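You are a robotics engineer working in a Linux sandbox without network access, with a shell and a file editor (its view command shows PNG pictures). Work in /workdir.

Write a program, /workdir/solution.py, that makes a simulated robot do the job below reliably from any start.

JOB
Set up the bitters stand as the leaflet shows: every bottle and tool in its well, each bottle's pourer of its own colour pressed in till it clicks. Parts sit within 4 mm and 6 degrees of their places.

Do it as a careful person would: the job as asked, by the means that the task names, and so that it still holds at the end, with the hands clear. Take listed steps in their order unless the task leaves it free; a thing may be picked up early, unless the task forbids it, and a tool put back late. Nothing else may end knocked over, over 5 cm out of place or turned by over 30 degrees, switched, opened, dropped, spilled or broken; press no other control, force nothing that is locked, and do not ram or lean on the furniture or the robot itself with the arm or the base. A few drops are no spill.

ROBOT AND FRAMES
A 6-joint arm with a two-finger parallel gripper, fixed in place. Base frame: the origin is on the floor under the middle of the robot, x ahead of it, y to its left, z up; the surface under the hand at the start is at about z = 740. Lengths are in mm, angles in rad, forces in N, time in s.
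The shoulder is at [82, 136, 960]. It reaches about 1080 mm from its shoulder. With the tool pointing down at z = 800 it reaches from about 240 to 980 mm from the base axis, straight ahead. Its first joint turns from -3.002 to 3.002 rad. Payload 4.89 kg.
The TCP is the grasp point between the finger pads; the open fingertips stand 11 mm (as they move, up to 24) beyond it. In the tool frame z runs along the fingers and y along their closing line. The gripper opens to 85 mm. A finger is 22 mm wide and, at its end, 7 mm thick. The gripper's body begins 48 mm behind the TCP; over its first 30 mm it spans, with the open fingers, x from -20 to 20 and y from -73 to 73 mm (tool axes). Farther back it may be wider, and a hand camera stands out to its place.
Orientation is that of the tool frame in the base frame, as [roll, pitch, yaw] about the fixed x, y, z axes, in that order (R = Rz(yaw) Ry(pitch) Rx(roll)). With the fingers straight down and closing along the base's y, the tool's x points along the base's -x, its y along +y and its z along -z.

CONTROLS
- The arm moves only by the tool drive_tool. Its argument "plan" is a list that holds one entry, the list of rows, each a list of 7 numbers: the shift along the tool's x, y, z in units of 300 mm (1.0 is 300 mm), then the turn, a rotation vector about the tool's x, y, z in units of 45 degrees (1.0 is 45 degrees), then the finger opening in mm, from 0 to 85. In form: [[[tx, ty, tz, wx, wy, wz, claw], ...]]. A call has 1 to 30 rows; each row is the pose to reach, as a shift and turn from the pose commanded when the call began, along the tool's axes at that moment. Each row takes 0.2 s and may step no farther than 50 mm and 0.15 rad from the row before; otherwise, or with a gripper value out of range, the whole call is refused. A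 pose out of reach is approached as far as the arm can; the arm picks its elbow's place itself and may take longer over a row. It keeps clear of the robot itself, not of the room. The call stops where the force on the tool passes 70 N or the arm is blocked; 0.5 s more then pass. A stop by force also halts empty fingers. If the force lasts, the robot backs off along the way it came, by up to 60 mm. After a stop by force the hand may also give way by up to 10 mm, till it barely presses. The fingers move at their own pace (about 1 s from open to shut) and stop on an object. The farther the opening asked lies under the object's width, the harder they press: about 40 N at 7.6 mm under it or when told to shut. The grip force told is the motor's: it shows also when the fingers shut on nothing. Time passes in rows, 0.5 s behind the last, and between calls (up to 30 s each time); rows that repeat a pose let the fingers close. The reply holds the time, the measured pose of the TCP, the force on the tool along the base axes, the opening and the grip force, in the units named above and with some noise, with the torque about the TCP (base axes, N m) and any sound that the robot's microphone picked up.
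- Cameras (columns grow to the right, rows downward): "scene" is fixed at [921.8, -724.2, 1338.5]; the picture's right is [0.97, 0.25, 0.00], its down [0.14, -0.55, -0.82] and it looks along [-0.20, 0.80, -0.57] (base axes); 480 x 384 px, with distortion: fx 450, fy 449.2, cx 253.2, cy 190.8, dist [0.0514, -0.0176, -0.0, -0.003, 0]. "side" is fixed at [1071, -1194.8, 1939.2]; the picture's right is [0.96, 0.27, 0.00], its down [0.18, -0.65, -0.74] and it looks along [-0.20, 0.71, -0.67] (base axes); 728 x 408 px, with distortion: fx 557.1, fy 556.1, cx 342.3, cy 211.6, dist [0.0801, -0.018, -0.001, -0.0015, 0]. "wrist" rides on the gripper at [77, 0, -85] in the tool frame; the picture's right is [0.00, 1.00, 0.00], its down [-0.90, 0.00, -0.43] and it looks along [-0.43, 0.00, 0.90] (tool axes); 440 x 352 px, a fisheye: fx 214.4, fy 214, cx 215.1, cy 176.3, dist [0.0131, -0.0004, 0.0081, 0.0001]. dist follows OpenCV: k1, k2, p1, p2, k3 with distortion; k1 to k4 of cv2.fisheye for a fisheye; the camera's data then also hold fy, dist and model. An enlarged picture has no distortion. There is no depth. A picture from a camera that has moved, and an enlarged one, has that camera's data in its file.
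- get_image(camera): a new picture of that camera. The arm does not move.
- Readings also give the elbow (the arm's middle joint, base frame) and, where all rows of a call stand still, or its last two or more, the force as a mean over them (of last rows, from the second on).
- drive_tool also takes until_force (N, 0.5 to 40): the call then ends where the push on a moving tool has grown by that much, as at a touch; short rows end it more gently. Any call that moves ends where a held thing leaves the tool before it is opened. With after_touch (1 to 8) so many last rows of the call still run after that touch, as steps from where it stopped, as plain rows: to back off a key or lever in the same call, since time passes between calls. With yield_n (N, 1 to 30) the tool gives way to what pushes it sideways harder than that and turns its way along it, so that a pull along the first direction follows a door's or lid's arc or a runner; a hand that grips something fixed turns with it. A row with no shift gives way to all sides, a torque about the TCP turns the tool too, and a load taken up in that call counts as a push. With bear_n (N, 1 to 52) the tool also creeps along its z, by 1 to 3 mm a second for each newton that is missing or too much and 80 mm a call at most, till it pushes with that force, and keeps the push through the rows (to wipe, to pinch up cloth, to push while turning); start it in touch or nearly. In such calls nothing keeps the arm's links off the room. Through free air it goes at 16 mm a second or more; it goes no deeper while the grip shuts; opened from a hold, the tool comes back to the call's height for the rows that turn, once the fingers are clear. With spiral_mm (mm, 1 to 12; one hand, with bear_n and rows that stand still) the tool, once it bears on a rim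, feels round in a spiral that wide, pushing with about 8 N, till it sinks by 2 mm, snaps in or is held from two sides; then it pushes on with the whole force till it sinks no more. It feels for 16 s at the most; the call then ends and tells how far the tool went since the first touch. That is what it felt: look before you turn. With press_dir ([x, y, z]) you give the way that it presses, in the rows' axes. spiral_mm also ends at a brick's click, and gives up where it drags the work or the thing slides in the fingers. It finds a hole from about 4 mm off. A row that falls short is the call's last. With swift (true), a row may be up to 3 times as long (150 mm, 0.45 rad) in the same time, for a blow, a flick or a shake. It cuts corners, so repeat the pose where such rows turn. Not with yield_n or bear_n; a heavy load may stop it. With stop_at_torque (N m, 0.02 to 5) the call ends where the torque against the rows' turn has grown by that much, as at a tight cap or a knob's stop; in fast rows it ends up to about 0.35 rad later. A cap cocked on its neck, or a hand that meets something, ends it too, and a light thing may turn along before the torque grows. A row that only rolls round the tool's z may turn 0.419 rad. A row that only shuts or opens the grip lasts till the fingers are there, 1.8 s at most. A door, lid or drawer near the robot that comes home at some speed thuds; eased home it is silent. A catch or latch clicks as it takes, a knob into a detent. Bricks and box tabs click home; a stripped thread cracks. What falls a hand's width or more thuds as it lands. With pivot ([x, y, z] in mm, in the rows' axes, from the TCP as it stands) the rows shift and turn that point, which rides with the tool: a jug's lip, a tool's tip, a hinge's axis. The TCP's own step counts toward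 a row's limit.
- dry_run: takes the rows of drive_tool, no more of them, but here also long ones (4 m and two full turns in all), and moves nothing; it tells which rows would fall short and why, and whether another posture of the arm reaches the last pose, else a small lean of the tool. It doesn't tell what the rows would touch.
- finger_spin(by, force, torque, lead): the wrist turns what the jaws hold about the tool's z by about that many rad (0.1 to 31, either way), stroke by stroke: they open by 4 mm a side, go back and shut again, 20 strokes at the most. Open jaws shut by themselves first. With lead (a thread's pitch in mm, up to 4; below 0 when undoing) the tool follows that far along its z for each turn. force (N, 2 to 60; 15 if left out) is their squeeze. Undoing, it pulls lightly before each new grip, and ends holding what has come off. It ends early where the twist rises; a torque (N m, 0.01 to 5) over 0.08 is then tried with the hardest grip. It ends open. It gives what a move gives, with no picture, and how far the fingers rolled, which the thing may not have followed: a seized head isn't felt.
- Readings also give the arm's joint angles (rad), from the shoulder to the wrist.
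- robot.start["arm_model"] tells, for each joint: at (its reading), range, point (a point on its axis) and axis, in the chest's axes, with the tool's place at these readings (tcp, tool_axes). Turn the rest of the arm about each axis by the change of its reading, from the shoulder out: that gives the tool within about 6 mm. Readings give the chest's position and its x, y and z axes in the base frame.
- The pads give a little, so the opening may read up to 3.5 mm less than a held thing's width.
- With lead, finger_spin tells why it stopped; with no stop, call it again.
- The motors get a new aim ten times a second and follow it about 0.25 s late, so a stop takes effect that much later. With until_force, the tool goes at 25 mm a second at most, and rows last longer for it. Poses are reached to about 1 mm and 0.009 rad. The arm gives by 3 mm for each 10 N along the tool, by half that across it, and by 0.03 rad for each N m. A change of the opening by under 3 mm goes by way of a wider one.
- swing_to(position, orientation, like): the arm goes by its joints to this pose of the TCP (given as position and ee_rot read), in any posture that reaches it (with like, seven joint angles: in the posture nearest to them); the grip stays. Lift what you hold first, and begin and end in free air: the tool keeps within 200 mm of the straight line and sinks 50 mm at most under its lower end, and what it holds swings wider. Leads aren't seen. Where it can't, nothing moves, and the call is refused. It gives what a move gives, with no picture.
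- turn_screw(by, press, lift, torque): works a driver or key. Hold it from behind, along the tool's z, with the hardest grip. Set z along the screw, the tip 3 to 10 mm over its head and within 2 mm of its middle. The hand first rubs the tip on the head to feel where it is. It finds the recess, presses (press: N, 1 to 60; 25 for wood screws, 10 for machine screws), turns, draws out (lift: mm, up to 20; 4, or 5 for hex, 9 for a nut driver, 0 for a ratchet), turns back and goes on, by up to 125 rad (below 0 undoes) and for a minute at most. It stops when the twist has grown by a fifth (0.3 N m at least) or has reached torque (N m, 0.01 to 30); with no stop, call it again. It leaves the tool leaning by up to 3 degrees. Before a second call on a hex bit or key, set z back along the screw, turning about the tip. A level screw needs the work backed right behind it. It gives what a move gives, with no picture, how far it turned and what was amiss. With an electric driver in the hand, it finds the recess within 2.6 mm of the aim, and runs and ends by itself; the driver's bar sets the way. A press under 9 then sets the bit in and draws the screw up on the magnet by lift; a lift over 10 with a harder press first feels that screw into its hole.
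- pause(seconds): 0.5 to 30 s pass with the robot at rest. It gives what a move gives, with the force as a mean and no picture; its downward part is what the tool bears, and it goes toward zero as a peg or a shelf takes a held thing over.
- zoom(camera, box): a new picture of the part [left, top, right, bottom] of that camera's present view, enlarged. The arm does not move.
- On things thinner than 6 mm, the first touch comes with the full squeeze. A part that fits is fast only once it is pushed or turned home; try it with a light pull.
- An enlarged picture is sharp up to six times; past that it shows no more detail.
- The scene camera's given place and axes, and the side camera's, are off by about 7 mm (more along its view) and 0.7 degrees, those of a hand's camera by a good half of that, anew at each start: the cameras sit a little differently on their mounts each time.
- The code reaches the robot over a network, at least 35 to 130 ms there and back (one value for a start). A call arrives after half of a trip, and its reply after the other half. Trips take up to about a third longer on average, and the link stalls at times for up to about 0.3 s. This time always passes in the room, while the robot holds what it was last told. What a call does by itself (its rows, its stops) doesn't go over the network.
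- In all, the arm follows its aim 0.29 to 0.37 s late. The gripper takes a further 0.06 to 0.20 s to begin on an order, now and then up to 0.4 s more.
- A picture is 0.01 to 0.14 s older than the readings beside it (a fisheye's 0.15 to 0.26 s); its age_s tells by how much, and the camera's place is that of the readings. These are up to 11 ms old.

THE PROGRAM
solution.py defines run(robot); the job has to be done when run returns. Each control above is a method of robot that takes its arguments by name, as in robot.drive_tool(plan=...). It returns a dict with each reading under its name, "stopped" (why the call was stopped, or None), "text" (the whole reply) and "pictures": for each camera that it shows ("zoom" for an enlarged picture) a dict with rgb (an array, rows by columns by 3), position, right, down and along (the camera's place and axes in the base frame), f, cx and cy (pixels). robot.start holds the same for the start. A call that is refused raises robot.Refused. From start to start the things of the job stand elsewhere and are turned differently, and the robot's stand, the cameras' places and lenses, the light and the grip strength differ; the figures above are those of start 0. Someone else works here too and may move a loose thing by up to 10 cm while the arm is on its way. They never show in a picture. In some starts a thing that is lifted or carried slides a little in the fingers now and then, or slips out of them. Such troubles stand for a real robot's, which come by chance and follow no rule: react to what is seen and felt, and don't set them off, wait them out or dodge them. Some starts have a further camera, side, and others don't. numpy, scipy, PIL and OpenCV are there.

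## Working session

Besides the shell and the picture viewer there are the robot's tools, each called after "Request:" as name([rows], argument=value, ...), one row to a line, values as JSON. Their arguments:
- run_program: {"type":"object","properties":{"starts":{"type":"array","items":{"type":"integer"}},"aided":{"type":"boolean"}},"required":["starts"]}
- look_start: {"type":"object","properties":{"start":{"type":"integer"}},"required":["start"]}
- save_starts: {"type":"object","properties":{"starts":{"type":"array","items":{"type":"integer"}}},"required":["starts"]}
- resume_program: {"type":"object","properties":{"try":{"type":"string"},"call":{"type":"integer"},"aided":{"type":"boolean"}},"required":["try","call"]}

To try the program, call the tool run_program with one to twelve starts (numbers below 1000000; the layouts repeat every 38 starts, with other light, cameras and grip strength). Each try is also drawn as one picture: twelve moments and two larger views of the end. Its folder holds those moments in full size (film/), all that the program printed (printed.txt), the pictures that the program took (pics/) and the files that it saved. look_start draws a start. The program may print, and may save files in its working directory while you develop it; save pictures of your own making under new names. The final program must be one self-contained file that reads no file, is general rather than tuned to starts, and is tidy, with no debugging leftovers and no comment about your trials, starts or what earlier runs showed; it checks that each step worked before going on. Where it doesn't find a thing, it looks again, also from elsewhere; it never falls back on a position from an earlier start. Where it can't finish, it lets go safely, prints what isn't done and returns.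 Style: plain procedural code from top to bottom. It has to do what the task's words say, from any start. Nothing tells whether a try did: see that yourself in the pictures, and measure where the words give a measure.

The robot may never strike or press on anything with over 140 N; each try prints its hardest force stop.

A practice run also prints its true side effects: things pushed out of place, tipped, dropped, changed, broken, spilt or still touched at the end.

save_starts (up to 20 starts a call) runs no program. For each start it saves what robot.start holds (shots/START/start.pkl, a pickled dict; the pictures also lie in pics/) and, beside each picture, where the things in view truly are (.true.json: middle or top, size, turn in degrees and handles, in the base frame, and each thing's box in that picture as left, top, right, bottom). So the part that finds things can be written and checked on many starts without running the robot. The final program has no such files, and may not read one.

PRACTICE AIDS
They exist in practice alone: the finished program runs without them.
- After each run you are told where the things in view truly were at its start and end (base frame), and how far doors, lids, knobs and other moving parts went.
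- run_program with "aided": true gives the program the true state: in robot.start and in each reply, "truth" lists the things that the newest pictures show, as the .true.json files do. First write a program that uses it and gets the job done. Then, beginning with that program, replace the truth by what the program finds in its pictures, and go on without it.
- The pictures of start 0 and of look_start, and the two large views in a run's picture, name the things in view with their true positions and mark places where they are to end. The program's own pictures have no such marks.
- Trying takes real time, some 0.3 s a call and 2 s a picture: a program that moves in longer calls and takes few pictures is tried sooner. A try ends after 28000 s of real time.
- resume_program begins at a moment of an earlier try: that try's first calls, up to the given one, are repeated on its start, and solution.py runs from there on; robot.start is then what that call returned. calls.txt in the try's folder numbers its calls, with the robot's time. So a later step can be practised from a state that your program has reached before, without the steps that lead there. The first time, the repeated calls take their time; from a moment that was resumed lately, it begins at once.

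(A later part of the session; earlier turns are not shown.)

```bash
cd /workdir; cat src/e_motion.py src/f_plans.py
```

```text
# ---------------------------------------------------------------- moving

def take_readings(job, reply):
    job["tcp"] = pose(reply["position"], Rotation.from_euler("xyz", reply["ee_rot"]).as_matrix())
    job["width"], job["reply"] = reply["gripper_width"], reply
    job["force"] = np.array(reply.get("mean force") or reply["force"], float)


def blend(A, B, share):
    turn = Rotation.from_matrix(A[:3, :3].T @ B[:3, :3]).as_rotvec()
    return pose(A[:3, 3] + share * (B[:3, 3] - A[:3, 3]), A[:3, :3] @ pose(turn=share * turn)[:3, :3])


def gap(A, B):
    """The distance and the angle between two poses."""
    cosine = (np.trace(A[:3, :3].T @ B[:3, :3]) - 1) / 2
    return np.linalg.norm(A[:3, 3] - B[:3, 3]), np.arccos(np.clip(cosine, -1, 1))


def drive(job, path, step=40.0, rest=2, **options):
    """Takes the tool through the poses, at most step mm a row. Returns why it stopped early, or None."""
    poses, last = [], job["aim"]
    for T in path:
        far, angle = gap(last, T)
        count = max(1, int(np.ceil(max(far / step, angle / 0.13))))
        poses += [blend(last, T, (k + 1) / count) for k in range(count)]
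        last = T
    poses += [last] * rest
    while poses:
        batch, poses = (poses, []) if len(poses) <= 22 else (poses[:18], poses[18:])
        steps = [inverse(job["aim"]) @ T for T in batch]
        rows = [(T[:3, 3] / 300).tolist() + (Rotation.from_matrix(T[:3, :3]).as_rotvec() / (np.pi / 4)).tolist()
                + [float(job["claw"])] for T in steps]
        reply = job["robot"].drive_tool(plan=[rows], **options)
        take_readings(job, reply)
        job["heard"] += [text for text in reply["text"].splitlines() if text.startswith("heard")]
        if reply["stopped"] or "bear_n" in options:
            job["aim"] = job["tcp"]
            return reply["stopped"]
        job["aim"] = batch[-1]
    if np.linalg.norm(job["force"] - [0, 0, np.clip(job["force"][2], -3, 0)]) < 2:
        job["aim"] = blend(job["aim"], job["tcp"], 0.3 if gap(job["aim"], job["tcp"])[0] < 3.5 else 1.0)
    return None


def set_claw(job, opening):
    rows = 3 + int(abs(min(opening, 85) - job["width"]) / 15)
    job["claw"] = opening
    drive(job, [], rest=rows)


def settle(job, goal, point=(0, 0, 0), tolerance=0.5):
    """Nudges the tool till a point that rides with it stands where it would at the goal, seen from above."""
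    for attempt in range(10):
        error = apply(goal, point) - apply(job["tcp"], point)
        if np.hypot(error[0], error[1]) < tolerance + 0.04 * attempt and abs(error[2]) < 1.2:
            return
        if drive(job, [shifted(job["aim"], error * (0.9 if attempt < 2 else 0.6))], rest=1):
            return


def load_points(job):
    """Points on the hand and on what it holds, in the tool frame."""
    points = hand_skin(round(job["width"]))
    if job["held"]:
        points = np.vstack([points] + [skin(s, 6) for s in solids_of(job["held"], job["in_hand"])])
    return points


def obstacles(job):
    return solids_but(job["world"], job["held"])


def swing(A, B):
    """Poses from A to B with all joints turning evenly, or None."""
    qa, qb = angles_for(A), angles_for(B)
    if qa is None or qb is None:
        return None
    far, angle = gap(A, B)
    count = int(max(far / 18, angle / 0.11, abs(qa[5] - qb[5]) / 0.11)) + 1
    return [arm_points(qa + (qb - qa) * (k + 1) / count)[4] for k in range(count - 1)] + [B]


def straight(A, B, spacing=12):
    count = int(gap(A, B)[0] / spacing) + 1
    return [blend(A, B, (k + 1) / count) for k in range(count)]


def is_clear(path, points, solids, margin, with_arm=True):
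    for T in path[::-1]:
        q = angles_for(T)
        if q is None or clearance(T, points, solids, margin + 1) < margin:
            return False
    return not with_arm or all(arm_is_clear(angles_for(T), solids) for T in path[::-3])


def raised(T, rise):
    """A pose raised by so much; near the end of the arm's reach the wrist leans in as far as it must."""
    sideways = unit(np.cross(T[:3, 3], UP))
    options = (pose(T[:3, 3] + rise * UP, tilt * sideways) @ pose(turn=T[:3, :3]) for tilt in np.arange(0, 0.4, 0.03))
    return next((option for option in options if angles_for(option, 0.5) is not None), shifted(T, rise * UP))


def route(job, goal, margin=18.0):
    """The lowest clear way to a pose: up, across and down. Returns its poses, or None."""
    start, points, solids = job["aim"], load_points(job), obstacles(job)
    for height in np.arange(max(start[2, 3], goal[2, 3]), 1230, 20):
        A, B = raised(start, height - start[2, 3]), raised(goal, height - goal[2, 3])
        for pull in (0, 60, 140):
            if pull and height < 980:
                break
            via = [shifted(T, -pull * unit(T[:3, 3] * [1, 1, 0])) for T in (A, B)] if pull else []
            legs = [swing(a, b) for a, b in zip([A] + via, via + [B])]
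            if None in legs:
                continue
            across = [T for leg in legs for T in leg]
            if is_clear(across, points, solids, margin):
                if all(is_clear(straight(low, high), points, solids, min(6.0, clearance(low, points, solids) - 1))
                       for low, high in ((start, A), (goal, B))):
                    return [A] + across[1::2] + [B, goal]
    return None


def inside(ground, places):
    """How far places lie within the ground: the outline, as line equations, of what is known to be table."""
    return -(places[..., :2] @ ground[:, :2].T + ground[:, 2]).max(-1)


def low_route(job, goal, cell=20.0):
    """The way to carry a part that keeps it low and well over the table: round other things rather than over them.
    It is the cheapest path through nodes of (steps along, steps aside, steps up). Returns its poses, or None."""
    start, points, solids = job["aim"], load_points(job), obstacles(job)
    direct, aside = swing(start, goal), unit(np.cross(UP, (goal - start)[:3, 3]))
    if direct is None:
        return None
    direct = [shifted(T, (goal - T)[2, 3] * UP) for T in [start] + direct]
    first, last = (0, 0, int(np.ceil((start - goal)[2, 3] / cell - 0.1))), (len(direct) - 1, 0, 0)

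    @functools.cache
    def at(node):
        """The tool's pose at a node, the room round it, and the risk of being there."""
        T = shifted(direct[node[0]], cell * (node[1] * aside + node[2] * UP))
        room = -1e3 if angles_for(T) is None else clearance(T, points, solids, 30)
        ends = apply(T @ job["in_hand"], [(0, 0, 0), STACK[kind_of(job["held"])][-1][1] * UP])
        fall, edge = ends[:, 2].min() - TABLE, max(0, 40 - inside(job["ground"], ends.mean(0)))
        return T, room, (1 + (fall / 45) ** 2) * (1 + edge / 25) * (1 + max(0, 22 - room) / 10)
    queue, came_from, least_room = [(0, 0, first, first)], {}, min(6, at(first)[1], at(last)[1]) - 1
    while queue and last not in came_from and len(came_from) < 3000:
        _, cost, node, before = heapq.heappop(queue)
        if node in came_from:
            continue
        came_from[node], (T, room, risk) = before, at(node)
        for step in itertools.product((0, 1), (0, -1, 1), (0, -1, 1)):
            then = tuple(a + b for a, b in zip(node, step))
            if then in came_from or then[0] > last[0] or abs(then[1]) > 9 or not min(first[2], 0) <= then[2] < 14:
                continue
            next_T, next_room, next_risk = at(then)
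            far, at_end = np.dot(gap(T, next_T), (1, 40)), then[:2] in (first[:2], last[:2])
            if (next_room > least_room if at_end and then[:2] == node[:2] else
                    next_room > (8 if at_end else 15) and room > 8 and room + next_room > far + 14):
                total = cost + far * ((risk + next_risk) / 2 if any(step[:2]) else 4)
                left = np.linalg.norm((goal - next_T)[:2, 3])
                ahead = 3 * left + (at(last)[2] - 3) * min(left, 60) + 4 * cell * abs(then[2])
                heapq.heappush(queue, (total + ahead, total, then, node))
    if last not in came_from:
        return None
    nodes = [last]
    while nodes[0] != first:
        nodes.insert(0, came_from[nodes[0]])
    path = [at(node)[0] for node in nodes]
    return path if all(arm_is_clear(angles_for(T), solids) for T in path) else None


def travel(job, goal):
    """Goes to a pose in free air. Returns whether it got there."""
    path = job["held"] and low_route(job, goal) or route(job, goal)
    if path is None:
        return False
    drive(job, path, step=23 if job["held"] else 42, rest=3)
    return gap(job["tcp"], goal)[0] < 8


# ---------------------------------------------------------------- taking pictures

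def make_view(job, camera, picture):
    view = dict(picture, camera=camera, given=camera_pose(picture))
    view["pose"] = view["given"] @ job["mounts"][camera]
    view["usual grey"] = job["greys"].get(camera)
    view["lab"] = cv2.cvtColor(picture["rgb"].astype(np.float32) / 255, cv2.COLOR_RGB2Lab)
    view["tcp"] = view["given"] @ inverse(job["eye"]) if camera == "wrist" else job["tcp"]
    hand, q = moved(view["tcp"], hand_solids(job["width"])), angles_for(job["tcp"])
    view["robot"] = hand[:-3] if camera == "wrist" else hand + (arm_solids(q) if q is not None else [])
    return view


def lens_at(job, camera, tcp):
    """A camera's data for the tool at a pose, with no picture taken."""
    lens = dict(job["lenses"][camera])
    lens["pose"] = (tcp @ job["eye"] if camera == "wrist" else camera_pose(lens)) @ job["mounts"][camera]
    return lens


def picture(job, camera):
    return make_view(job, camera, job["robot"].get_image(camera=camera)["pictures"][camera])


def close_up(job, camera, points, border=0.0):
    """An enlarged picture that holds the points and a border of so many mm; None if they are out of view."""
    lens = lens_at(job, camera, job["tcp"])
    pixels = project(lens, points)
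    pixels = pixels[in_frame(lens, pixels, -40)]
    if not len(pixels):
        return None
    rows, columns = lens["rgb"].shape[:2]
    middle = (pixels.min(0) + pixels.max(0)) / 2
    half = np.ptp(pixels, axis=0) / 2 + border * lens["f"] / np.linalg.norm(np.mean(points, 0) - lens["pose"][:3, 3])
    half = np.maximum(half, 36)
    low = np.clip(middle - half, 0, [columns - 40, rows - 40])
    high = np.clip(middle + half, low + 40, [columns, rows])
    reply = job["robot"].zoom(camera=camera, box=[int(v) for v in (*low, *high)])
    return make_view(job, camera, reply["pictures"]["zoom"])


def points_of(name, T):
    return np.vstack([skin(solid, 8 if name in PARTS else 30) for solid in solids_of(name, T)])


def viewpoints(job, name, target, seen_from=()):
    """Clear tool poses for the hand camera to see a part's points from, best first; the directions in
    seen_from are shunned."""
    middle, roll = target.mean(0), roll_at(job["tcp"])
    others, options = solids_but(job["world"], name), []
    for yaw in np.arange(0, 2 * np.pi, np.pi / 6):
        for tilt, slant in ((0, 0.15), (0, 0.45), (0.3, 0.3), (0.55, 0.2)):
            for far in (190, 240, 300, 360):
                far += np.ptp(target[:, 2]) / 2
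                T = tool_pose((0, 0, 0), yaw, tilt)
                way = T[:3, :3] @ [-np.sin(slant), 0, np.cos(slant)]
                T[:3, 3] = middle - far * way - T[:3, :3] @ job["eye"][:3, 3]
                q = angles_for(T, 1)
                if q is not None:
                    cost = far / 100 + 2 * abs(tilt + slant - 0.45) + tilt + 0.15 * abs(q[5] - roll)
                    cost += sum(5 * max(0, 0.7 - np.arccos(np.clip(way @ other, -1, 1))) for other in seen_from)
                    cost += 8 * np.mean(first_hit(others, apply(T, job["eye"][:3, 3]), target[::5]) < 0.99)
                    options.append((cost, T))
    points, solids = load_points(job), obstacles(job)
    for _, T in sorted(options, key=lambda option: option[0]):
        if is_clear([T], points, solids, 25):
            yield T


def overhead_views(job, target):
    """Clear tool poses with the hand camera straight above a point, the nearest in turn first."""
    points, solids, roll = load_points(job), obstacles(job), roll_at(job["tcp"])
    for far, tilt in itertools.product((150, 190), (0, -0.25, -0.5, 0.2)):
        options = [tool_pose(target + far * UP, yaw, tilt) @ pose(-job["eye"][:3, 3]) for yaw in YAWS]
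        for T in sorted(options, key=lambda T: abs(roll_at(T) - roll)):
            if angles_for(T, 1) is not None and is_clear([T], points, solids, 20):
                yield T


def begin(robot):
    start = robot.start
    job = {"robot": robot, "world": {}, "held": None, "heard": [], "claw": 85.0, "lenses": start["pictures"],
           "mounts": {camera: np.eye(4) for camera in start["pictures"]}, "seated": set(), "clicked": set(),
           "presses": Counter(), "misses": Counter(), "surveys": 0, "greys": {}, "hard to see": set()}
    take_readings(job, start)
    job["aim"] = job["tcp"]
    job["eye"] = inverse(job["tcp"]) @ camera_pose(start["pictures"]["wrist"])
    return job


def survey_poses(stand, count):
    """Poses above everything, from which the hand camera sees the stand and all around it from four sides.
    They differ with the count, so that a second search looks from elsewhere."""
    along = stand[:3, 0]
    front = np.cross(UP, along) * -np.sign(np.cross(UP, along) @ stand[:3, 3])
    poses, middle = [], stand[:3, 3] + (0, 60, -60)[count % 3] * along + (0, 40, 70)[count % 3] * front
    for a, f, side in ((0, 130, front), (260, 50, along + front), (0, -40, -front), (-260, 50, front - along)):
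        place = (middle + a * along + f * front - 77 * unit(side)) * [1, 1, 0] + (TABLE + 315) * UP
        options = [tool_pose(place - pull * unit(place * [1, 1, 0]), np.arctan2(side[1], side[0]) + turn)
                   for pull in range(0, 400, 20) for turn in (0, 0.35, -0.35)]
        poses += [T for T in options if angles_for(T, 1) is not None][:1]
    return sorted(poses, key=roll_at)


# ---------------------------------------------------------------- planning grips

# Where a part may be held: height on its axis, width there, how far the fingertips pass it if the floor
# leaves them room, and reluctance.
GRIPS = {
    "bottle": [(116, 25, 9, 0), (60, 46, 10, 3), (25, 46, 10, 6)],
    "pourer": [(23.5, 30, 8, 0), (23.5, 30, 3.5, 0.7), (46, 9, 5, 5)],
    "thimble": [(63, 40, 10, 0), (42, 40, 8, 3), (16, 40, 8, 6)],
    "mister": [(60, 32, 11, 0), (89, 23, 9, 0.7), (20, 32, 11, 6)],
    "muddler": [(118, 21, 12, 0), (80, 19, 8, 3), (30, 24, 8, 6)],
}
YAWS = np.arange(24) * np.pi / 12
SKY = TABLE + 160  # above anything that stands loose on the table
NEAR = 32.0  # how far over a part the hand stops to line up


def host_of(name):
    return name.split()[0] + " bottle" if kind_of(name) == "pourer" else "stand"


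def seat_of(name, world):
    """The pose in which the leaflet shows a part."""
    if kind_of(name) == "pourer":
        return pose(apply(world[host_of(name)], (0, 0, 125 - PLUG)), (0, 0, heading(world["stand"])))
    return world["stand"] @ pose((*WELLS[name][:2], WELL_FLOOR))


def above(tool):
    """The pose above from which the hand looks down and comes down."""
    return raised(tool, max(45, SKY - apply(tool, hand_skin(40))[:, 2].min()))


def way_up(tool):
    """Poses on the way from the tool's to the one above it."""
    near = raised(tool, NEAR)
    yield from straight(tool, near, 12)
    yield from straight(near, above(tool), 20)


def surroundings(world, name):
    """The solids that the fingers may come very near to when at a part, and those that need more room."""
    firm = {"stand", "block", host_of(name)} & set(world)
    return [solid for other in firm for solid in solids_of(other, world[other])], solids_but(world, name, *firm)


def crowding(tool, width, opening, firm, loose, slack=0.0):
    """How cramped it is for the hand to come down to a pose, shut and rise again; inf where it cannot."""
    angles = [angles_for(tool, 1 - slack / 2), angles_for(above(tool), 0.5)]
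    if any(q is None for q in angles) or abs(angles[0][5] - angles[1][5]) > 1:
        return np.inf
    if apply(tool, hand_skin(round(width)))[:, 2].min() < TABLE + 2 - slack:
        return np.inf
    to_firm, to_loose = 5.0, 14.0
    for T, jaws in itertools.chain([(tool, opening), (tool, width)], zip(way_up(tool), itertools.repeat(opening))):
        points = hand_skin(round(jaws))
        to_firm, to_loose = clearance(T, points, firm, to_firm), clearance(T, points, loose, to_loose, table=False)
        if to_firm < 1.2 - slack or to_loose < 3 - slack:
            return np.inf
    return (5 - to_firm) / 3 + (14 - to_loose) ** 2 / 30 if arm_is_clear(angles[0], firm + loose) else np.inf


def grips_on(name, T):
    """All ways to hold a part at a pose, with the closing line level: (reluctance, tool pose, width)."""
    axis, body = T[:3, 2], solids_of(name, T)[:len(STACK[kind_of(name)])]
    yaws = YAWS + heading(T) if lean(T) < 0.1 else np.arctan2(axis[1], axis[0]) + np.array([0, np.pi])
    floor = max(TABLE, points_of(name, T)[:, 2].min()) if kind_of(name) != "pourer" else -np.inf
    for height, width, depth, reluctance in GRIPS[kind_of(name)]:
        point = apply(T, (0, 0, height))
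        for tilt in np.arange(-6, 7) * 0.15:
            passing = min(depth, max(-2, (point[2] - floor - 3 - 11 * abs(np.sin(tilt))) / np.cos(tilt)))
            tools = [tool_pose(point, yaw, tilt) @ pose((0, 0, passing - tip_reach(width))) for yaw in yaws]
            fits = [clearance(tool, hand_skin(width + 3), body, 2, table=False) > 0.3 for tool in tools[:2]]
            for k, tool in enumerate(tools):
                askew = abs(tool[:3, 1] @ T[:3, 0]) if width < 10 else 0  # a spout lies best flat between the pads
                if fits[k % 2]:
                    yield reluctance + tilt ** 2 + 0.3 * max(tilt, 0) + 12 * askew ** 2, tool, width
    if kind_of(name) == "pourer" and lean(T) > 1:  # where there is no room beside it: by the faces of the collar's rim
        for y in (axis, -axis):
            down = unit(axis * axis[2] - UP)
            for tilt, aside in itertools.product((0, 0.15, -0.15, 0.3, -0.3), (0, 4, -4)):
                tool = pose(apply(T, (0, 0, 24.3)), np.c_[np.cross(y, down), y, down]) @ pose(turn=(0, tilt, 0))
                yield 3 + 2 * abs(tilt) + abs(aside) / 8, tool @ pose((aside, 0, -10.2 - tip_reach(12))), 12


def seats_for(name, world):
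    """The part's seat in every turn, as (cost, pose); a pourer that points elsewhere must be turned afterwards."""
    return [(2.5 + abs(wrap(yaw)) / 2 if yaw and kind_of(name) == "pourer" else 0,
             seat_of(name, world) @ pose(turn=(0, 0, yaw))) for yaw in YAWS]


def plan_release(name, in_hand, width, seats, world, near, slack=0.0):
    """The best of the seats for a held part, as (cost, seat); the seat is None if none will do."""
    (firm, loose), best, roll = surroundings(world, name), (np.inf, None), roll_at(near)
    options = []
    for cost, seat in seats:
        q = angles_for(seat @ inverse(in_hand), 1 - slack / 2)
        if q is not None:
            options.append((cost + 0.15 * abs(q[5] - roll) + 3 * max(0, abs(q[5]) - 2.7), seat))
    for cost, seat in sorted(options, key=lambda option: option[0]):
        if cost < best[0] - 0.9:
            cost += crowding(seat @ inverse(in_hand), width, width + 10, firm, loose, slack)
            best = (cost, seat) if cost < best[0] else best
    return best


def plan_move(name, seats, world, near):
    """The best grip to bring a part to one of the seats: (cost, tool pose, width, opening), or None."""
    (firm, loose), best, T, options = surroundings(world, name), (np.inf,), world[name], []
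    for cost, tool, width in grips_on(name, T) if seats else ():
        slant = np.pi - lean(seats[0][1] @ inverse(T) @ tool)
        if slant < 1.15 and angles_for(tool, 1) is not None:
            options.append((cost + slant + 2 * slant ** 2 + 0.5 * gap(tool, near)[1], tool, width))
    for cost, tool, width in sorted(options, key=lambda option: option[0]):
        for spare, penalty in ((18, 0), (11, 0.5), (6, 1.5)):
            if cost + penalty < best[0] - 1.1:
                total = cost + penalty + crowding(tool, width, width + spare, firm, loose)
                if total < best[0] - 0.3:
                    total += plan_release(name, inverse(tool) @ T, width, seats, world, tool)[0]
                    best = (total, tool, width, width + spare) if total < best[0] else best
    return best if np.isfinite(best[0]) else None


def free_spots(name, world, ground):
    """Open places on the table, well apart, the most open first."""
    points = grid(np.arange(200, 1000, 10), np.arange(-700, 700, 10), TABLE + 10)
    points = points[inside(ground, points) > 5]
    room = np.min([distance(solid, points + z * UP) for solid in solids_but(world, name) for z in (0, 90)], 0)
    worth = np.minimum(room, 80) - np.abs(np.linalg.norm(points[:, :2], axis=1) - 620) / 15
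    spots = []
    for k in np.argsort(-worth):
        if room[k] > 36 and len(spots) < 5 and all(np.linalg.norm(points[k] - spot) > 60 for spot in spots):
            spots.append(points[k])
    return spots


def seats_aside(name, world, ground, shunned=None):
    """Free spots to put a part down on as it stands or lies now, from which it can go on to its seat."""
    T, kind, seats = world[name], kind_of(name), []
    if lean(T) < 0.1:
        resting = pose(turn=T[:3, :3])
    else:
        resting = pose(max(radius for _, _, radius in STACK[kind]) * UP,
                       turn_between(T[:3, 2], unit(T[:3, 2] * [1, 1, 0]))) @ pose(turn=T[:3, :3]) @ pose(-MIDDLE[kind] * UP)
    for rank, spot in enumerate(free_spots(name, world, ground)):
        if shunned is not None and np.linalg.norm((spot - shunned)[:2]) < 170:
            continue
        for yaw in YAWS[::2]:
            seat = pose((spot[0], spot[1], TABLE), (0, 0, yaw)) @ resting
            onward = (0,) if lean(T) < 0.1 else plan_move(name, seats_for(name, world), {**world, name: seat}, tool_pose(spot, np.pi))
            if onward:
                seats.append((0.3 * rank + onward[0] / 2, seat))
        if len(seats) > 12:
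            break
    least = min([cost for cost, _ in seats], default=0)
    return [(cost - least, seat) for cost, seat in seats]
```

```bash
cd /workdir; cat src/g_job.py
```

```text
# ---------------------------------------------------------------- keeping track of things

def look(job, camera, points=None, border=0.0):
    """A list with a new picture, enlarged on the points if there are any; empty if the camera cannot show them."""
    if camera not in job["mounts"]:
        return []
    view = picture(job, camera) if points is None else close_up(job, camera, points, border)
    return [sort_colours(view, job["world"])] if view else []


def survey(job, whole=True, enlarged=False):
    """Pictures from all round the stand: of the whole table, enlarged ones of the stand, or both."""
    views, target = [], points_of("stand", job["world"]["stand"])
    poses = survey_poses(job["world"]["stand"], 0 if enlarged else job["surveys"])
    job["surveys"] += 1
    if poses and gap(job["tcp"], poses[-1])[1] < gap(job["tcp"], poses[0])[1]:
        poses.reverse()
    for k, T in enumerate(poses):
        travel(job, T)
        for camera in ("wrist", "scene") if k in (0, len(poses) - 1) else ("wrist",):
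            views += look(job, camera) if whole else []
            views += look(job, camera, target, 40) if enlarged else []
    return views


def locate_fixed(name, views, world, middle, span):
    """Searches for the stand, the block or the leaflet. Returns its pose and the share of outline confirmed."""
    others, best = solids_but(world, name), (-np.inf, None, 0)
    for score, T in itertools.islice(find_fixed(name, views, [] if name == "stand" else others, middle, span), 12):
        T, share = fit_edges(name, T, views, others, (20, 20, 1e-3, 1e-5, 1e-5, 0.1), (14, 10, 7, 5, 3, 2))
        best = (score * share, T, share) if score * share > best[0] else best
        if best[2] > 0.6:
            break
    return best[1:]


def find_stand(job):
    """Finds the stand and learns from it how the cameras sit. Returns the pictures taken, or None."""
    world = job["world"]
    views = [sort_colours(make_view(job, camera, shot), {}) for camera, shot in job["lenses"].items()]
    drive(job, [shifted(job["aim"], max(0, TABLE + 315 - job["aim"][2, 3]) * UP)])
    for bearing in (0.0, -0.5, 0.5, 0.0):
        guesses = [next(find_fixed("stand", [view], [], (650, 0), 450)) for view in views]
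        world["stand"] = max((T for _, T in guesses), key=lambda T: sum(
            score ** 2 for score, other in guesses if gap(T, other)[0] < 60 and gap(T, other)[1] < 0.2))
        job["mounts"] = {camera: np.eye(4) for camera in job["lenses"]}
        views = survey(job, enlarged=True)
        by_hand, by_scene = ([view for view in views if view["camera"] == camera] for camera in ("wrist", "scene"))
        stand = next(find_fixed("stand", by_hand, [], world["stand"][:3, 3], 60))[1]
        if by_scene:
            seen = next(find_fixed("stand", by_scene, [], stand[:3, 3], 70))[1]
            ways = [unit(apply(inverse(by_scene[0]["pose"]) @ T, STAND_HEIGHT * UP)) for T in (seen, stand)]
            job["mounts"]["scene"] = pose(turn=turn_between(*ways))
        world["stand"], shares = calibrate(stand, [view for view in views if "model" not in view], job["mounts"])
        if shares.get("wrist", 0) > 0.7:
            job["mounts"] = {camera: job["mounts"][camera] for camera in shares if shares[camera] > 0.6}
            views = [dict(view, pose=view["given"] @ job["mounts"][view["camera"]])
                     for view in views if view["camera"] in job["mounts"]]
            job["greys"] = {camera: np.median([table_grey(view, world) for view in views if view["camera"] == camera], 0)
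                            for camera in job["mounts"]}
            return [sort_colours(view, world) for view in views]
        world.clear()
        job["mounts"] = {camera: np.eye(4) for camera in job["lenses"]}
        travel(job, tool_pose((600 * np.cos(bearing), 600 * np.sin(bearing), TABLE + 400), bearing + np.pi))
        views = [view for camera in job["lenses"] for view in look(job, camera)]
    return None


def take_stock(job):
    """Finds everything on the table. Returns whether the stand is there."""
    world, views = job["world"], find_stand(job)
    if views is None:
        return False
    for name in ("leaflet", "block"):
        T, share = locate_fixed(name, views, world, world["stand"][:3, 3], 450)
        if share < 0.55:
            T, share = locate_fixed(name, views + survey(job), world, world["stand"][:3, 3], 450)
        if share > 0.45:
            world[name] = T
    scores = search_parts(PARTS, [sort_colours(view, world) for view in views], world)
    for name in PARTS:
        if name in world and scores[name] < 0.55 and not examine(job, name):
            search_again(job, [name])
    on_table = [T[:3, 3] for name, T in world.items() if name != "leaflet"]
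    on_table += list(apply(world["stand"], grid((-155, 155), (-80, 80), 0)))
    job["ground"] = ConvexHull(np.array(on_table)[:, :2]).equations
    return True


def search_again(job, names):
    """Searches the whole table for parts that are not where they were."""
    views = survey(job)
    check_fixed(job, views)
    search_parts(set(names) | set(check_parts(job, views)), views, job["world"])


def shown(name, T, views, world):
    """The share of a thing's upper half that each of the views shows."""
    points = points_of(name, T)
    points = points[points[:, 2] >= np.median(points[:, 2])]
    return [in_sight(view, points + UP, solids_but(world, name))[1].mean() for view in views]


def check_fixed(job, views):
    """Follows the stand, the block and the leaflet, with what stands in them, if they have been moved."""
    world = job["world"]
    for name in [name for name in world if name not in PARTS and sum(shown(name, world[name], views, world)) > 1.2]:
        share = fit_edges(name, world[name], views, solids_but(world, name), (1, 1, 1e-3, 1e-5, 1e-5, 0.005), (3, 2))[1]
        if share < 0.35:
            T, better = locate_fixed(name, views, world, world[name][:3, 3], 130)
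            if better > 0.6 and sum(shown(name, T, views, world)) > 1.2 and gap(T, world[name])[1] < 0.8:
                body, change = solids_of(name, world[name])[0], T @ inverse(world[name])
                for other in [name] + [part for part in PARTS if part in world and part != job["held"]]:
                    if other == name or distance(body, world[other][None, :3, 3] * [1, 1, 0] + (TABLE + 9) * UP)[0] < 0:
                        world[other] = change @ world[other]


def check_parts(job, views):
    """The loose parts that the views do not show where they were."""
    world, lost = job["world"], []
    for name in PARTS:
        if name in world and name != job["held"] and name not in job["seated"]:
            open_views = [view for view, share in zip(views, shown(name, world[name], views, world)) if share > 0.7]
            score = likeness(name, middle_of(name, world[name]), open_views, world)
            here = score(world[name])
            best, T = climb(lambda T: np.nan_to_num(score(T)), world[name], [slide((8, 0, 0)), slide((0, 8, 0))], 2)
            if here < 0.2 or gap(T, world[name])[0] > 10 and best > here + 0.2:
                lost.append(name)
    return lost


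def stand_has_moved(views, world):
    views = [view for view, share in zip(views, shown("stand", world["stand"], views, world)) if share > 0.5]
    others = solids_but(world, "stand")
    return bool(views and fit_edges("stand", world["stand"], views, others, SHIFT_ONLY, (3, 2))[1] < 0.35)


def watch(job, cameras=("wrist", "scene")):
    """Looks round for things that have been moved and finds them again. Returns whether there were any."""
    world, before = job["world"], dict(job["world"])
    views = [view for camera in cameras for view in look(job, camera)]
    doubted = set(check_parts(job, views) + ["stand"] * stand_has_moved(views, world)) - job["hard to see"]
    if doubted:
        search_again(job, doubted - {"stand"})
    found_moved = {name for name in before if gap(before[name], world[name])[0] > 6}
    job["hard to see"] |= doubted - found_moved
    return bool(found_moved)


def study(job, name, views):
    """Adds a close picture of a part to the views and measures it anew. Returns whether its pose is sure."""
    world = job["world"]
    views += look(job, "wrist", points_of(name, world[name]), 20)
    sureness, T = measure(name, middle_of(name, world[name]), views[-3:], world)
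    if sureness > 0.4:
        world[name] = T
    return sureness > (0.7 if len(views) < 2 else 0.5) and (len(views) > 1 or lean(T) < 0.01)


def change_viewpoint(job, name, views):
    target = points_of(name, job["world"][name])
    ways = [unit(target.mean(0) - view["pose"][:3, 3]) for view in views]
    return any(travel(job, T) for T in itertools.islice(viewpoints(job, name, target, ways), 6))


def examine(job, name, views=None):
    """Looks at a part from up to three sides. Returns whether it is there."""
    views = [] if views is None else views
    while len(views) < 3:
        count = len(views)
        if change_viewpoint(job, name, views) and study(job, name, views):
            return True
        if len(views) == count:
            break
    return False


def is_on_seat(name, world):
    if name not in world or host_of(name) not in world:
        return False
    return lean(world[name]) < 0.06 and gap(world[name], seat_of(name, world))[0] < 3.5


def spout_error(name, world):
    return wrap(heading(world["stand"]) - heading(world[name]))


# ---------------------------------------------------------------- handling a part

def reach_for(job, name, choose):
    """Brings the hand above a part and measures it from there. choose(sure) gives a plan as plan_move does.
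    Returns the plan that holds now (or None), and whether the part has been seen well."""
    views, sure, stay = [], False, None
    for _ in range(8):
        plan = choose(sure)
        if sure and (plan is None or stay is job["aim"] and all(np.less(gap(above(plan[1]), stay), (30, 0.3)))):
            return plan, True
        if not (plan and (sure or not views) and ready_hand(job, plan)):
            if len(views) > 3 or not change_viewpoint(job, name, views):
                break
        stay, before = job["aim"], job["world"][name]
        watch(job, ["wrist"] if views else ["wrist", "scene"])
        if gap(before, job["world"][name])[0] > 6:
            views, sure = [], False
        elif stay is job["aim"]:
            sure = study(job, name, views)
    return None, False


def ready_hand(job, plan):
    if not travel(job, above(plan[1])):
        return False
    set_claw(job, plan[3])
    return True


def rise(job):
    drive(job, [raised(job["aim"], NEAR), above(job["aim"])], step=20, rest=3)


def grip(job, name, plan):
    """Comes down on a part and shuts the fingers on it. Returns whether they hold it; if not, the hand is clear."""
    _, tool, width, opening = plan
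    drive(job, [above(tool)], rest=1)
    set_claw(job, opening)
    for goal in (raised(tool, NEAR), tool):
        if drive(job, [goal], step=12, until_force=8) and gap(job["tcp"], goal)[0] > 3:
            rise(job)
            return False
        settle(job, goal, tip_reach(width) * UP, 0.8 if opening > width + 12 else 0.4)
    set_claw(job, 0)
    if not -5 < job["width"] - width < 7 or job["width"] < 3:
        let_go(job, opening)
        return False
    held = inverse(job["tcp"]) @ job["world"][name]
    job["held"], job["origin"] = name, job["world"][name]
    job["pinch"] = apply(inverse(job["world"][name]) @ tool, (tip_reach(width) - 6) * UP)
    job["in_hand"] = shifted(held, (0, -apply(held, job["pinch"])[1], 0))
    return True


def let_go(job, opening):
    """Opens the fingers and takes the hand up."""
    if job["held"] and job["width"] > 3:
        job["world"][job["held"]] = job["tcp"] @ job["in_hand"]
    job["held"] = None
    set_claw(job, min(opening, 85))
    rise(job)


def check_hold(job, also=()):
    """Measures how the part lies in the fingers now. Returns the picture, or nothing if the part is gone."""
    name, world = job["held"], job["world"]
    if job["width"] < 3:
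        return []
    world[name] = job["tcp"] @ job["in_hand"]
    views = look(job, "wrist", np.vstack([points_of(name, world[name]), *also]), 12)
    sureness, T = fit_held(name, views, world, job["tcp"], job["pinch"])
    if sureness > 0.4:
        world[name], job["in_hand"] = T, inverse(job["tcp"]) @ T
    return views


def carry(job, seats, depth):
    """Takes the held part to just over one of the seats(), which is depth deep. Returns that seat, or None."""
    name, world, seat = job["held"], job["world"], None
    host = host_of(name)
    for _ in range(5):
        views = check_hold(job, [] if seat is None or not depth else [circle(*seat[:2, 3], seat[2, 3] + depth, 30, 8)[0]])
        if not views:
            return None
        there = seat is not None and np.linalg.norm((world[name] - seat)[:2, 3]) < 25
        moved_meanwhile = there and watch(job, ["wrist"])
        if there and depth and not moved_meanwhile:
            world[host] = fit_edges(host, world[host], views, solids_but(world, host), (1, 1, 0.1, 1e-5, 1e-5, 1e-4),
                                    (2.5, 1.5, 1, 0.8))[0]
        seat = plan_release(name, job["in_hand"], job["width"], seats(), world, job["tcp"], 1.6)[1]
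        if seat is None:
            return None
        goal = shifted(seat, (depth + 22) * UP) @ inverse(job["in_hand"])
        if there and not moved_meanwhile and all(np.less(gap(goal, job["tcp"]), (30, 0.3))):
            return seat
        if not travel(job, goal):
            seat = None
    return None


def lower(job, seat, force, beyond=3.0, **options):
    """Takes the held part straight down to the seat's height till it is stopped. Returns how much is left."""
    left = (job["tcp"] @ job["in_hand"] - seat)[2, 3]
    drive(job, [shifted(job["aim"], -(left + beyond) * UP)], step=5, until_force=force, **options)
    return (job["tcp"] @ job["in_hand"] - seat)[2, 3]


def insert(job, seat, depth):
    """Lowers the held part into its well or neck, feeling round if it meets the rim. Returns whether it is in."""
    offsets = [np.zeros(3)] + [point for radius in (1.4, 2.8) for point in circle(0, 0, 0, radius, 2)[0][::2]]
    for count, offset in enumerate(offsets):
        start = shifted(seat, offset + (depth + 6) * UP) @ inverse(job["in_hand"])
        if count:
            drive(job, [shifted(job["aim"], (start[2, 3] - job["tcp"][2, 3] + 1) * UP)], rest=1)
        if count % 4 == 1:
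            check_hold(job)
            start = shifted(seat, offset + (depth + 6) * UP) @ inverse(job["in_hand"])
        drive(job, [start], step=10, rest=1)
        settle(job, start, job["in_hand"][:3, 3], 0.35)
        left = lower(job, seat, 4)
        if job["width"] < 3:
            return False
        if left < depth - 5:
            if left > 3:
                lower(job, seat, 9, yield_n=2)
            return True
    rise(job)
    return False


def press(job, name):
    """Presses a pourer, held by its collar, into the neck till it clicks."""
    seat = seat_of(name, job["world"])
    for force in (12, 16):
        if any("snap" in sound or "click" in sound for sound in job["heard"]):
            break
        lower(job, seat, force, beyond=2 + 0.7 * force)
    if any("snap" in sound or "click" in sound for sound in job["heard"]):
        job["clicked"].add(name)


def move_part(job, name, plan, seats, depth):
    """Picks a part up by the plan and sets it on one of the seats(). Returns whether all went as planned."""
    world = job["world"]
    if not grip(job, name, plan):
        return False
    width, job["heard"] = job["width"], []
    drive(job, [raised(job["aim"], NEAR)], step=16, rest=3)
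    seat = carry(job, seats, depth)
    done = seat is not None and (insert(job, seat, depth) if depth else lower(job, seat, 3, beyond=5) < 5)
    if done and depth and kind_of(name) == "pourer":
        if width > 25:
            press(job, name)
        elif job["heard"]:
            job["clicked"].add(name)
    if not done and job["width"] > 3:
        put_back(job)
    slipped = job["width"] < 3
    let_go(job, width + 11)
    if slipped:
        job["robot"].pause(seconds=2)
        search_again(job, [name])
    elif done and depth:
        world[name] = pose(seat[:3, 3], (0, 0, heading(world[name])))
    return done


def put_back(job):
    """Sets the held part down on a free spot, or else where it was."""
    name, world, origin = job["held"], job["world"], job["origin"]
    spots = seats_aside(name, {**world, name: origin}, job["ground"]) + [(5, origin)]
    seat = plan_release(name, job["in_hand"], job["width"], spots, world, job["tcp"], 1.6)[1]
    seat = origin if seat is None else seat
    if travel(job, shifted(seat, 30 * UP) @ inverse(job["in_hand"])):
        lower(job, seat, 3, beyond=5)


def plan_twist(name, error, world, near):
    """A plan as from plan_move for turning a pourer in its bottle and pressing it; the turn stands for the cost."""
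    (firm, loose), T = surroundings(world, name), world[name]
    options = [(cost + 0.5 * gap(tool, near)[1], tool) for cost, tool, width in grips_on(name, T) if width == 30]
    for share in (1, 0.5, 0.25):
        for cost, tool in sorted(options, key=lambda option: option[0])[:120]:
            sweep = [T @ pose(turn=(0, 0, part * share * error)) @ inverse(T) @ tool for part in np.linspace(0, 1, 7)]
            rolls = [angles_for(step, 1) for step in sweep]
            if all(q is not None for q in rolls) and np.abs(np.diff([q[5] for q in rolls])).max() < 1:
                if all(crowding(step, 30, 42, firm, loose) < np.inf for step in sweep):
                    return share * error, tool, 30, 42
    return None


def twist_and_press(job, name):
    """Turns a pourer that stands in its bottle till the spout points as in the leaflet, and presses it home."""
    world = job["world"]
    error = spout_error(name, world)
    plan, _ = reach_for(job, name, lambda sure: plan_twist(name, error, world, job["tcp"]))
    if plan and is_on_seat(name, world) and grip(job, name, plan):
        T, job["heard"] = job["tcp"] @ job["in_hand"], []
        count = int(abs(plan[0]) / 0.1) + 1
        drive(job, [T @ pose(turn=(0, 0, plan[0] * (k + 1) / count)) @ inverse(T) @ job["aim"] for k in range(count)],
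              stop_at_torque=0.6)
        if name not in job["clicked"]:
            press(job, name)
            job["presses"][name] += 1
        let_go(job, 42)
        world[name] = pose(T[:3, 3], (0, 0, heading(world[name])))


def make_room(job, name):
    """Puts aside a loose neighbour that keeps the hand from a part."""
    world = job["world"]
    aside = seats_aside(name, world, job["ground"])
    neighbours = sorted((other for other in PARTS if other in world and other != name and not is_on_seat(other, world)),
                        key=lambda other: gap(world[other], world[name])[0])[:3]
    for left_out in [[other] for other in neighbours] + [neighbours[:2], neighbours]:
        without = {other: T for other, T in world.items() if other not in left_out}
        if left_out and any(plan_move(name, seats, without, job["tcp"]) for seats in (seats_for(name, world), aside)):
            for other in left_out:
                spots = seats_aside(other, world, job["ground"], shunned=world[name][:3, 3])
                plan, _ = reach_for(job, other, lambda sure: plan_move(other, spots, world, job["tcp"]))
                if plan:
                    move_part(job, other, plan, lambda: spots, 0)
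                    return


def fetch(job, name):
    """One move of a part: to its seat if the hand can hold it for that, else first to a free spot."""
    world, way = job["world"], {}

    def choose(sure):
        way["aside"] = None
        plan = plan_move(name, seats_for(name, world), world, job["tcp"])
        if sure and (plan is None or plan[0] > 9):
            if "spots" not in way or gap(way["from"], world[name])[1] > 0.3 and lean(world[name]) > 0.1:
                way["spots"], way["from"] = seats_aside(name, world, job["ground"]), world[name]
            other = plan_move(name, way["spots"], world, job["tcp"])
            if other and (plan is None or other[0] < plan[0] - 3):
                plan, way["aside"] = other, way["spots"]
        return plan
    plan, seen = reach_for(job, name, choose) if name in world else (None, False)
    job["misses"][name] = 0 if seen else job["misses"][name] + 1
    if not seen:
        search_again(job, [name])
    elif is_on_seat(name, world):
        return
    elif plan is None:
        make_room(job, name)
    elif way["aside"]:
        move_part(job, name, plan, lambda: way["aside"], 0)
    else:
        depth = PLUG if kind_of(name) == "pourer" else STAND_HEIGHT - WELL_FLOOR
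        move_part(job, name, plan, lambda: seats_for(name, world), depth)


def confirm_seated(job, name):
    """Looks whether a part sits in its place; a pourer must also have clicked and point the leaflet's way."""
    world, views, pourer = job["world"], [], kind_of(name) == "pourer"
    if pourer:  # the spout's direction shows best from above, against its collar
        any(travel(job, T) for T in itertools.islice(overhead_views(job, apply(world[name], 45 * UP)), 6))
    if not (study(job, name, views) and is_on_seat(name, world) or examine(job, name, views)):
        world[name] = shifted(world[name], 4 * UP)
    pressed = name in job["clicked"] or job["presses"][name] > 1
    return is_on_seat(name, world) and (not pourer or pressed and abs(spout_error(name, world)) < 0.055)


def set_up(job, name):
    """Gets one part into its place, whatever it takes. Returns whether it is there."""
    world = job["world"]
    for _ in range(10):
        if job["misses"][name] > 4:
            world.pop(name, None)
        if job["misses"][name] > 4 or host_of(name) not in job["seated"] | {"stand"}:
            return False
        if is_on_seat(name, world) and confirm_seated(job, name):
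            return True
        if is_on_seat(name, world) and kind_of(name) == "pourer":
            twist_and_press(job, name)
        else:
            fetch(job, name)
    return False


def review(job):
    """Looks at the whole stand once more and strikes off what is not in its place. Returns whether all is."""
    world = job["world"]
    views = survey(job, whole=False, enlarged=True)
    check_fixed(job, views)
    for name in [name for name in ORDER if name in job["seated"]]:
        sureness, T = measure(name, middle_of(name, world[name]), views, world, rough=True)
        if sureness < 0.45 or not is_on_seat(name, {**world, name: T}):
            if not (examine(job, name) and is_on_seat(name, world)):
                job["seated"].discard(name)
                job["clicked"].discard(name)
                search_again(job, [name])
    return len(job["seated"]) == len(ORDER)


def guarded(job, step, *arguments):
    """Runs a step. If it breaks off, as on a refused move, puts down what is held and takes the hand clear."""
    try:
        return step(job, *arguments)
    except Exception as trouble:
        print("A step broke off:", trouble)
    job["aim"] = job["tcp"]
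    with contextlib.suppress(job["robot"].Refused):
        if job["held"]:
            put_back(job)
        let_go(job, job["width"] + 11)
    return False


def run(robot):
    job = begin(robot)
    if not any(guarded(job, take_stock) for _ in range(2)):
        print("Not done: the stand was not found, so nothing has been set up.")
        return
    for _ in range(3):
        for name in ORDER:
            if name not in job["seated"] and guarded(job, set_up, name):
                job["seated"].add(name)
        if guarded(job, review):
            print("Done: all parts are in their places.")
            return
    print("Not done:", ", ".join(name for name in ORDER if name not in job["seated"]) or "the last check")
```

```bash
cd /workdir; cat dev/aid.py dev/drop.py dev/par.sh dev/t26.py dev/t23.py dev/sub.py; cat tr.sh odd.py
```

```text
# ---- development only
import pickle, time as _time, traceback as _tb
_N={'bitters stand':'stand','thimble measure':'thimble','citrus mister':'mister','wooden muddler':'muddler','bitters leaflet':'leaflet','pourer block':'block'}
LOG=[]; TRUTH={}; JOB={}; CALLS=[0]
def _note(r):
    for t in r.get('truth') or []:
        n=_N.get(t['name'],t['name'].replace('small ',''))
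        if n in PARTS or n in ('stand','block','leaflet'): TRUTH[n]=t
    return r
class Spy:
    def __init__(s,r): s.r=r; s.start=_note(r.start); s.Refused=r.Refused
    def __getattr__(s,k):
        f=getattr(s.r,k)
        def g(**kw):
            CALLS[0]+=1
            try: r=_note(f(**kw))
            except s.Refused as e: _say('REFUSED',k,e); raise
            if k=='drive_tool':
                h=[x for x in r['text'].splitlines() if x.startswith('heard')]
                if r['stopped'] or h: _say('   ~',str(r['stopped'])[:60],h,np.round(r['position'],1),r['force'],'w',r['gripper_width'])
            return r
        return g
_F=open('trace.txt','w'); _T0=_time.time()
def _say(*a):
    j=JOB.get('job'); print(f"[{CALLS[0]} {j['reply']['t'] if j else 0:.0f}s r{_time.time()-_T0:.0f}]",*a,file=_F,flush=True)
def _err(n,T):
    s=f"{n} {T[:3,3].round(1)} lean {np.degrees(lean(T)):.1f} yaw {np.degrees(heading(T)):.0f}"
    if n in TRUTH:
        t=TRUTH[n]; s+=f" err {(apply(T,(0,0,t['size'][2]/2))-t['centre']).round(1)} tilt {t['tilt']}"+(f" yaw {t['yaw']}" if 'pourer' in n else '')
    return s
def _wrap(name,after=None,before=None):
    f=globals()[name]
    def g(*a,**k):
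        if before: _say(name,'>',before(*a))
        try: r=f(*a,**k)
        except Exception:
            if name in('set_up','review'): _say(_tb.format_exc())
            raise
        if after:
            m=after(r,*a)
            if m is not None: _say(name,m)
        return r
    globals()[name]=g
def _keep(r,job,camera,*a):
    for v in r:
        d={k:x for k,x in v.items() if k not in('lab','shades','rgb')}; d['png']=cv2.imencode('.png',v['rgb'])[1]
        LOG.append(dict(d,call=CALLS[0],truth=dict(TRUTH),world=dict(job['world']),held=job['held'],pinch=job.get('pinch'),width=job['width']))
np.set_printoptions(suppress=True,linewidth=200)
_wrap('begin',lambda r,*a:JOB.update(job=r))
_wrap('look',_keep)
_wrap('calibrate',lambda r,*a:f"{_err('stand',r[0])} { {k:round(float(v),2) for k,v in r[1].items()} }")
_wrap('locate_fixed',lambda r,n,*a:f"{_err(n,r[0])} {r[1]:.2f}")
_wrap('search_parts',lambda r,names,v,w:''.join(f"\n      {r[n]:.2f} {_err(n,w[n]) if n in w else n}" for n in r))
_wrap('stand_has_moved',lambda r,*a:r or None)
_wrap('check_parts',lambda r,*a:r or None)
_wrap('measure',lambda r,n,p,v,w:None if len(v)>4 or any('model' in x for x in v) else f"{len(v)}v {r[0]:.2f} {_err(n,r[1])}")
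_wrap('fit_held',lambda r,n,v,w,*a:f"{len(v)}v {r[0]:.2f} {_err(n,r[1])} change {(r[1]-w[n])[:3,3].round(1)}")
_wrap('grip',lambda r,job,n,p:f"{r} w{job['width']} tcp err {(job['tcp']-p[1])[:3,3].round(1)}",lambda job,n,p:f"{n} cost {p[0]:.1f} w{p[2]} open {p[3]} tilt {180-np.degrees(lean(p[1])):.0f}")
_wrap('lower',lambda r,job,seat,*a:f"left {r:.1f} xy {(job['tcp']@job['in_hand']-seat)[:2,3].round(1)} F {job['force']} M {job['reply']['ft_torque']}")
_wrap('travel',lambda r,job,g:None if r else 'FAILED')
_wrap('low_route',lambda r,job,g:'NONE' if r is None else f"{len(r)} top {max((T@job['in_hand'])[2,3] for T in r)-TABLE:.0f}")
_wrap('carry',lambda r,*a:'NONE' if r is None else r[:3,3].round(1))
for _n in ('search_again','make_room','twist_and_press','fetch','examine'): _wrap(_n,None,lambda job,n,*a:n)
for _n in ('put_back','review'): _wrap(_n,None,lambda job:'')
for _n in ('set_up','confirm_seated'): _wrap(_n,lambda r,job,n:f"{n} {r}")
_run=run
def run(robot):
    try: _run(Spy(robot))
    except Exception: _say(_tb.format_exc()); print(_tb.format_exc()[-600:])
    _say('END'); print('calls',CALLS[0],'pictures',len(LOG),'real',round(_time.time()-_T0))
    pickle.dump(LOG,open('log.pkl','wb'))

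# ---- development only: lets parts fall to practise the recovery
_carry=carry; _DROP={}
def carry(job,seats,depth):
    if not _DROP:
        rng=np.random.default_rng(int(abs(job['world']['stand'][0,3])*1000)); _DROP['rng']=rng
        _DROP['todo']={PARTS[rng.integers(4)],TOOLS[rng.integers(3)],PARTS[4+rng.integers(4)]}
    n,rng=job['held'],_DROP['rng']
    if n in _DROP['todo'] and job['width']>3:
        _DROP['todo'].discard(n)
        seat=plan_release(n,job['in_hand'],job['width'],seats(),job['world'],job['tcp'],1.6)[1]
        path=low_route(job,shifted(seat,(depth+22)*UP)@inverse(job['in_hand'])) if seat is not None else None
        if path:
            f=rng.uniform(0.1,0.95)
            drive(job,path[:max(1,int(f*len(path)))],step=23,rest=1)
            _say('LETTING FALL',n,round(f,2),(job['tcp']@job['in_hand'])[:3,3].round())
            set_claw(job,job['width']+12); set_claw(job,0)
            if job['width']<3: return None
    return _carry(job,seats,depth)
export OMP_NUM_THREADS=1 OPENBLAS_NUM_THREADS=1; python3 $1 0 > /tmp/o0 2>&1 & python3 $1 1 > /tmp/o1 2>&1; wait; cat /tmp/o0 /tmp/o1
from util import *
import _all
C=[c for c in pickle.load(open('/workdir/dev/hard.pkl','rb')) if c['kind']==os.environ['K']] if (os:=__import__('os')) else 0
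if os.environ.get('NOP'): C=[c for c in C if 'pourer' not in c['name']]
bad=oldbad=0; t0=time.time()
for c in C[int(sys.argv[1])::2]:
    V=[full(v) for v in c['views']]; n=c['name']; W=c['world']
    q,T=fit_held(n,V,W,c['tcp'],c['pinch']) if c['kind']=='fit_held' else measure(n,middle_of(n,W[n]),V,W)
    e,dl,dy=judge(n,T,c['truth']); 
    if n=='thimble': dl=min(abs(dl),abs(180-np.degrees(lean(T))-c['truth']['tilt']))
    b=np.abs(e).max()>3.5 or abs(dl)>6; ob=np.abs(c['olderr']).max()>3.5; bad+=b; oldbad+=ob
    if b or ob: print(c['tag'],n,f"{len(V)}v old {c['old']:.2f}",c['olderr'],f"new {q:.2f}",e.round(1),f"dl {dl:.0f} tilt {c['truth']['tilt']}",'BAD' if b else '')
print('cases',len(C)//2,'bad',bad,'old',oldbad,'time',round(time.time()-t0))
from util import *
import _all
run,c0,c1,n=sys.argv[1],int(sys.argv[2]),int(sys.argv[3]),sys.argv[4]
L=runlog(run); V=[full(e) for e in L if c0<e['call']<=c1]; W=dict([e for e in L if e['call']==c1][0]['world'])
_m=_all.measure
def m(n,p,v,w,rough=False):
    r=_m(n,p,v,w,rough); print('measure',p.round(),round(r[0],2),middle_of(n,r[1]).round(),round(np.degrees(lean(r[1])))); return r
_all.measure=m
print(search_parts([n],V,W))
e=[e for e in L if e['call']==c1][0]; t=e['truth'][n]; print(t, W['stand'][:3,3])
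print('at truth',_m(n,np.array(t['centre']),V,W,True)[0], likeness(n,middle_of(n,true_pose(t)),V,W)(true_pose(t)))
ims=[]
for v in V:
    u=project(v,np.array(t['centre'])).astype(int); 
    if in_frame(v,u,10):
        a,b=max(0,u[0]-60),max(0,u[1]-60); ims+= [cv2.resize(x[b:b+120,a:a+120],None,fx=3,fy=3) for x in (bgr(v),shadeim(v))]
sheet(ims,'a',360,4)
def sub(f,a,b,n=1):
    f='/workdir/'+f if '/' in f else __import__('glob').glob('/workdir/src/'+f+'_*.py')[0]
    s=open(f).read(); assert s.count(a)>=1,(f,a); open(f,'w').write(s.replace(a,b) if n==0 else s.replace(a,b,n))
#!/bin/bash
# condensed trace: tr.sh RUN [from-pattern]
f=$(ls -d /workdir/runs/$1)/trace.txt
sed -e 's/stopped in row \([0-9]*\): the force on the tool changed by as much a*/touch r\1/' -e 's/ pourer/P/g; s/ bottle/B/g; s/ lean 0.0//; s/ tilt 0\b//; s/  */ /g; s/\[ /[/g; s/ r[0-9]*\]/]/' $f | grep -v -e 'set_up' -e ' carry \[' | awk -v a=${2:-0} -v b=${3:-99999} '{ if ($0 ~ /^\[/) {n=substr($1,2)+0}; if (n>=a && n<=b) print }' | cut -c1-170
import sys,re,glob,numpy as np
for pat in sys.argv[1:]:
  for d in sorted(glob.glob('/workdir/runs/'+pat)):
    print('==',d.split('/')[-1]); out=[]
    try: lines=open(d+'/trace.txt').read().splitlines()
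    except FileNotFoundError: continue
    for l in lines:
        s=re.sub(r'stopped in row (\d+): the force on the tool changed by as much a?',r'touch r\1',l).replace(' pourer','P').replace(' bottle','B').replace(' lean 0.0','')
        s=re.sub(r' +',' ',re.sub(r' \d+s r\d+\]',']',s)).replace('[ ','['); s=re.sub(r' tilt 0\b','',s)
        odd=any(k in s for k in ('NONE','FAILED','LETTING','put_back','search_again','make_room','twist_and','False','REFUSED','Error','check_parts','File '))
        m=re.search(r'err \[([^\]]*)\]',s)
        if m and 'tcp err' not in s:
            e=np.array(m.group(1).split(),float)
            if np.abs(e).max()>(12 if 'leaflet' in s else 3): odd=True
        if 'locate_fixed' in s and int(s[1:s.index(']')])>30: odd=True
        m=re.search(r'(measure|fit_held) \dv ([\d.]+)',s)
        if m and float(m.group(2))<0.5: odd=True
        y=re.findall(r'yaw (-?[\d.]+)',s)
        if m and len(y)==2 and abs((float(y[0])-float(y[1])+180)%360-180)>4: odd=True
        m=re.search(r'lower left (-?[\d.]+)',s)
        if m and abs(float(m.group(1)))>2.5: odd=True
        m=re.search(r'grip > .* cost (-?[\d.]+)',s)
        if m and float(m.group(1))>3.5: odd=True
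        if ' ~ ' in s and ('touch' not in s or ('heard' in s and 'snap' not in s)): odd=True
        m=re.search(r'change \[([^\]]*)\]',s)
        if m and np.abs(np.array(m.group(1).split(),float)).max()>2.5: odd=True
        if odd: print(s[:165])
```

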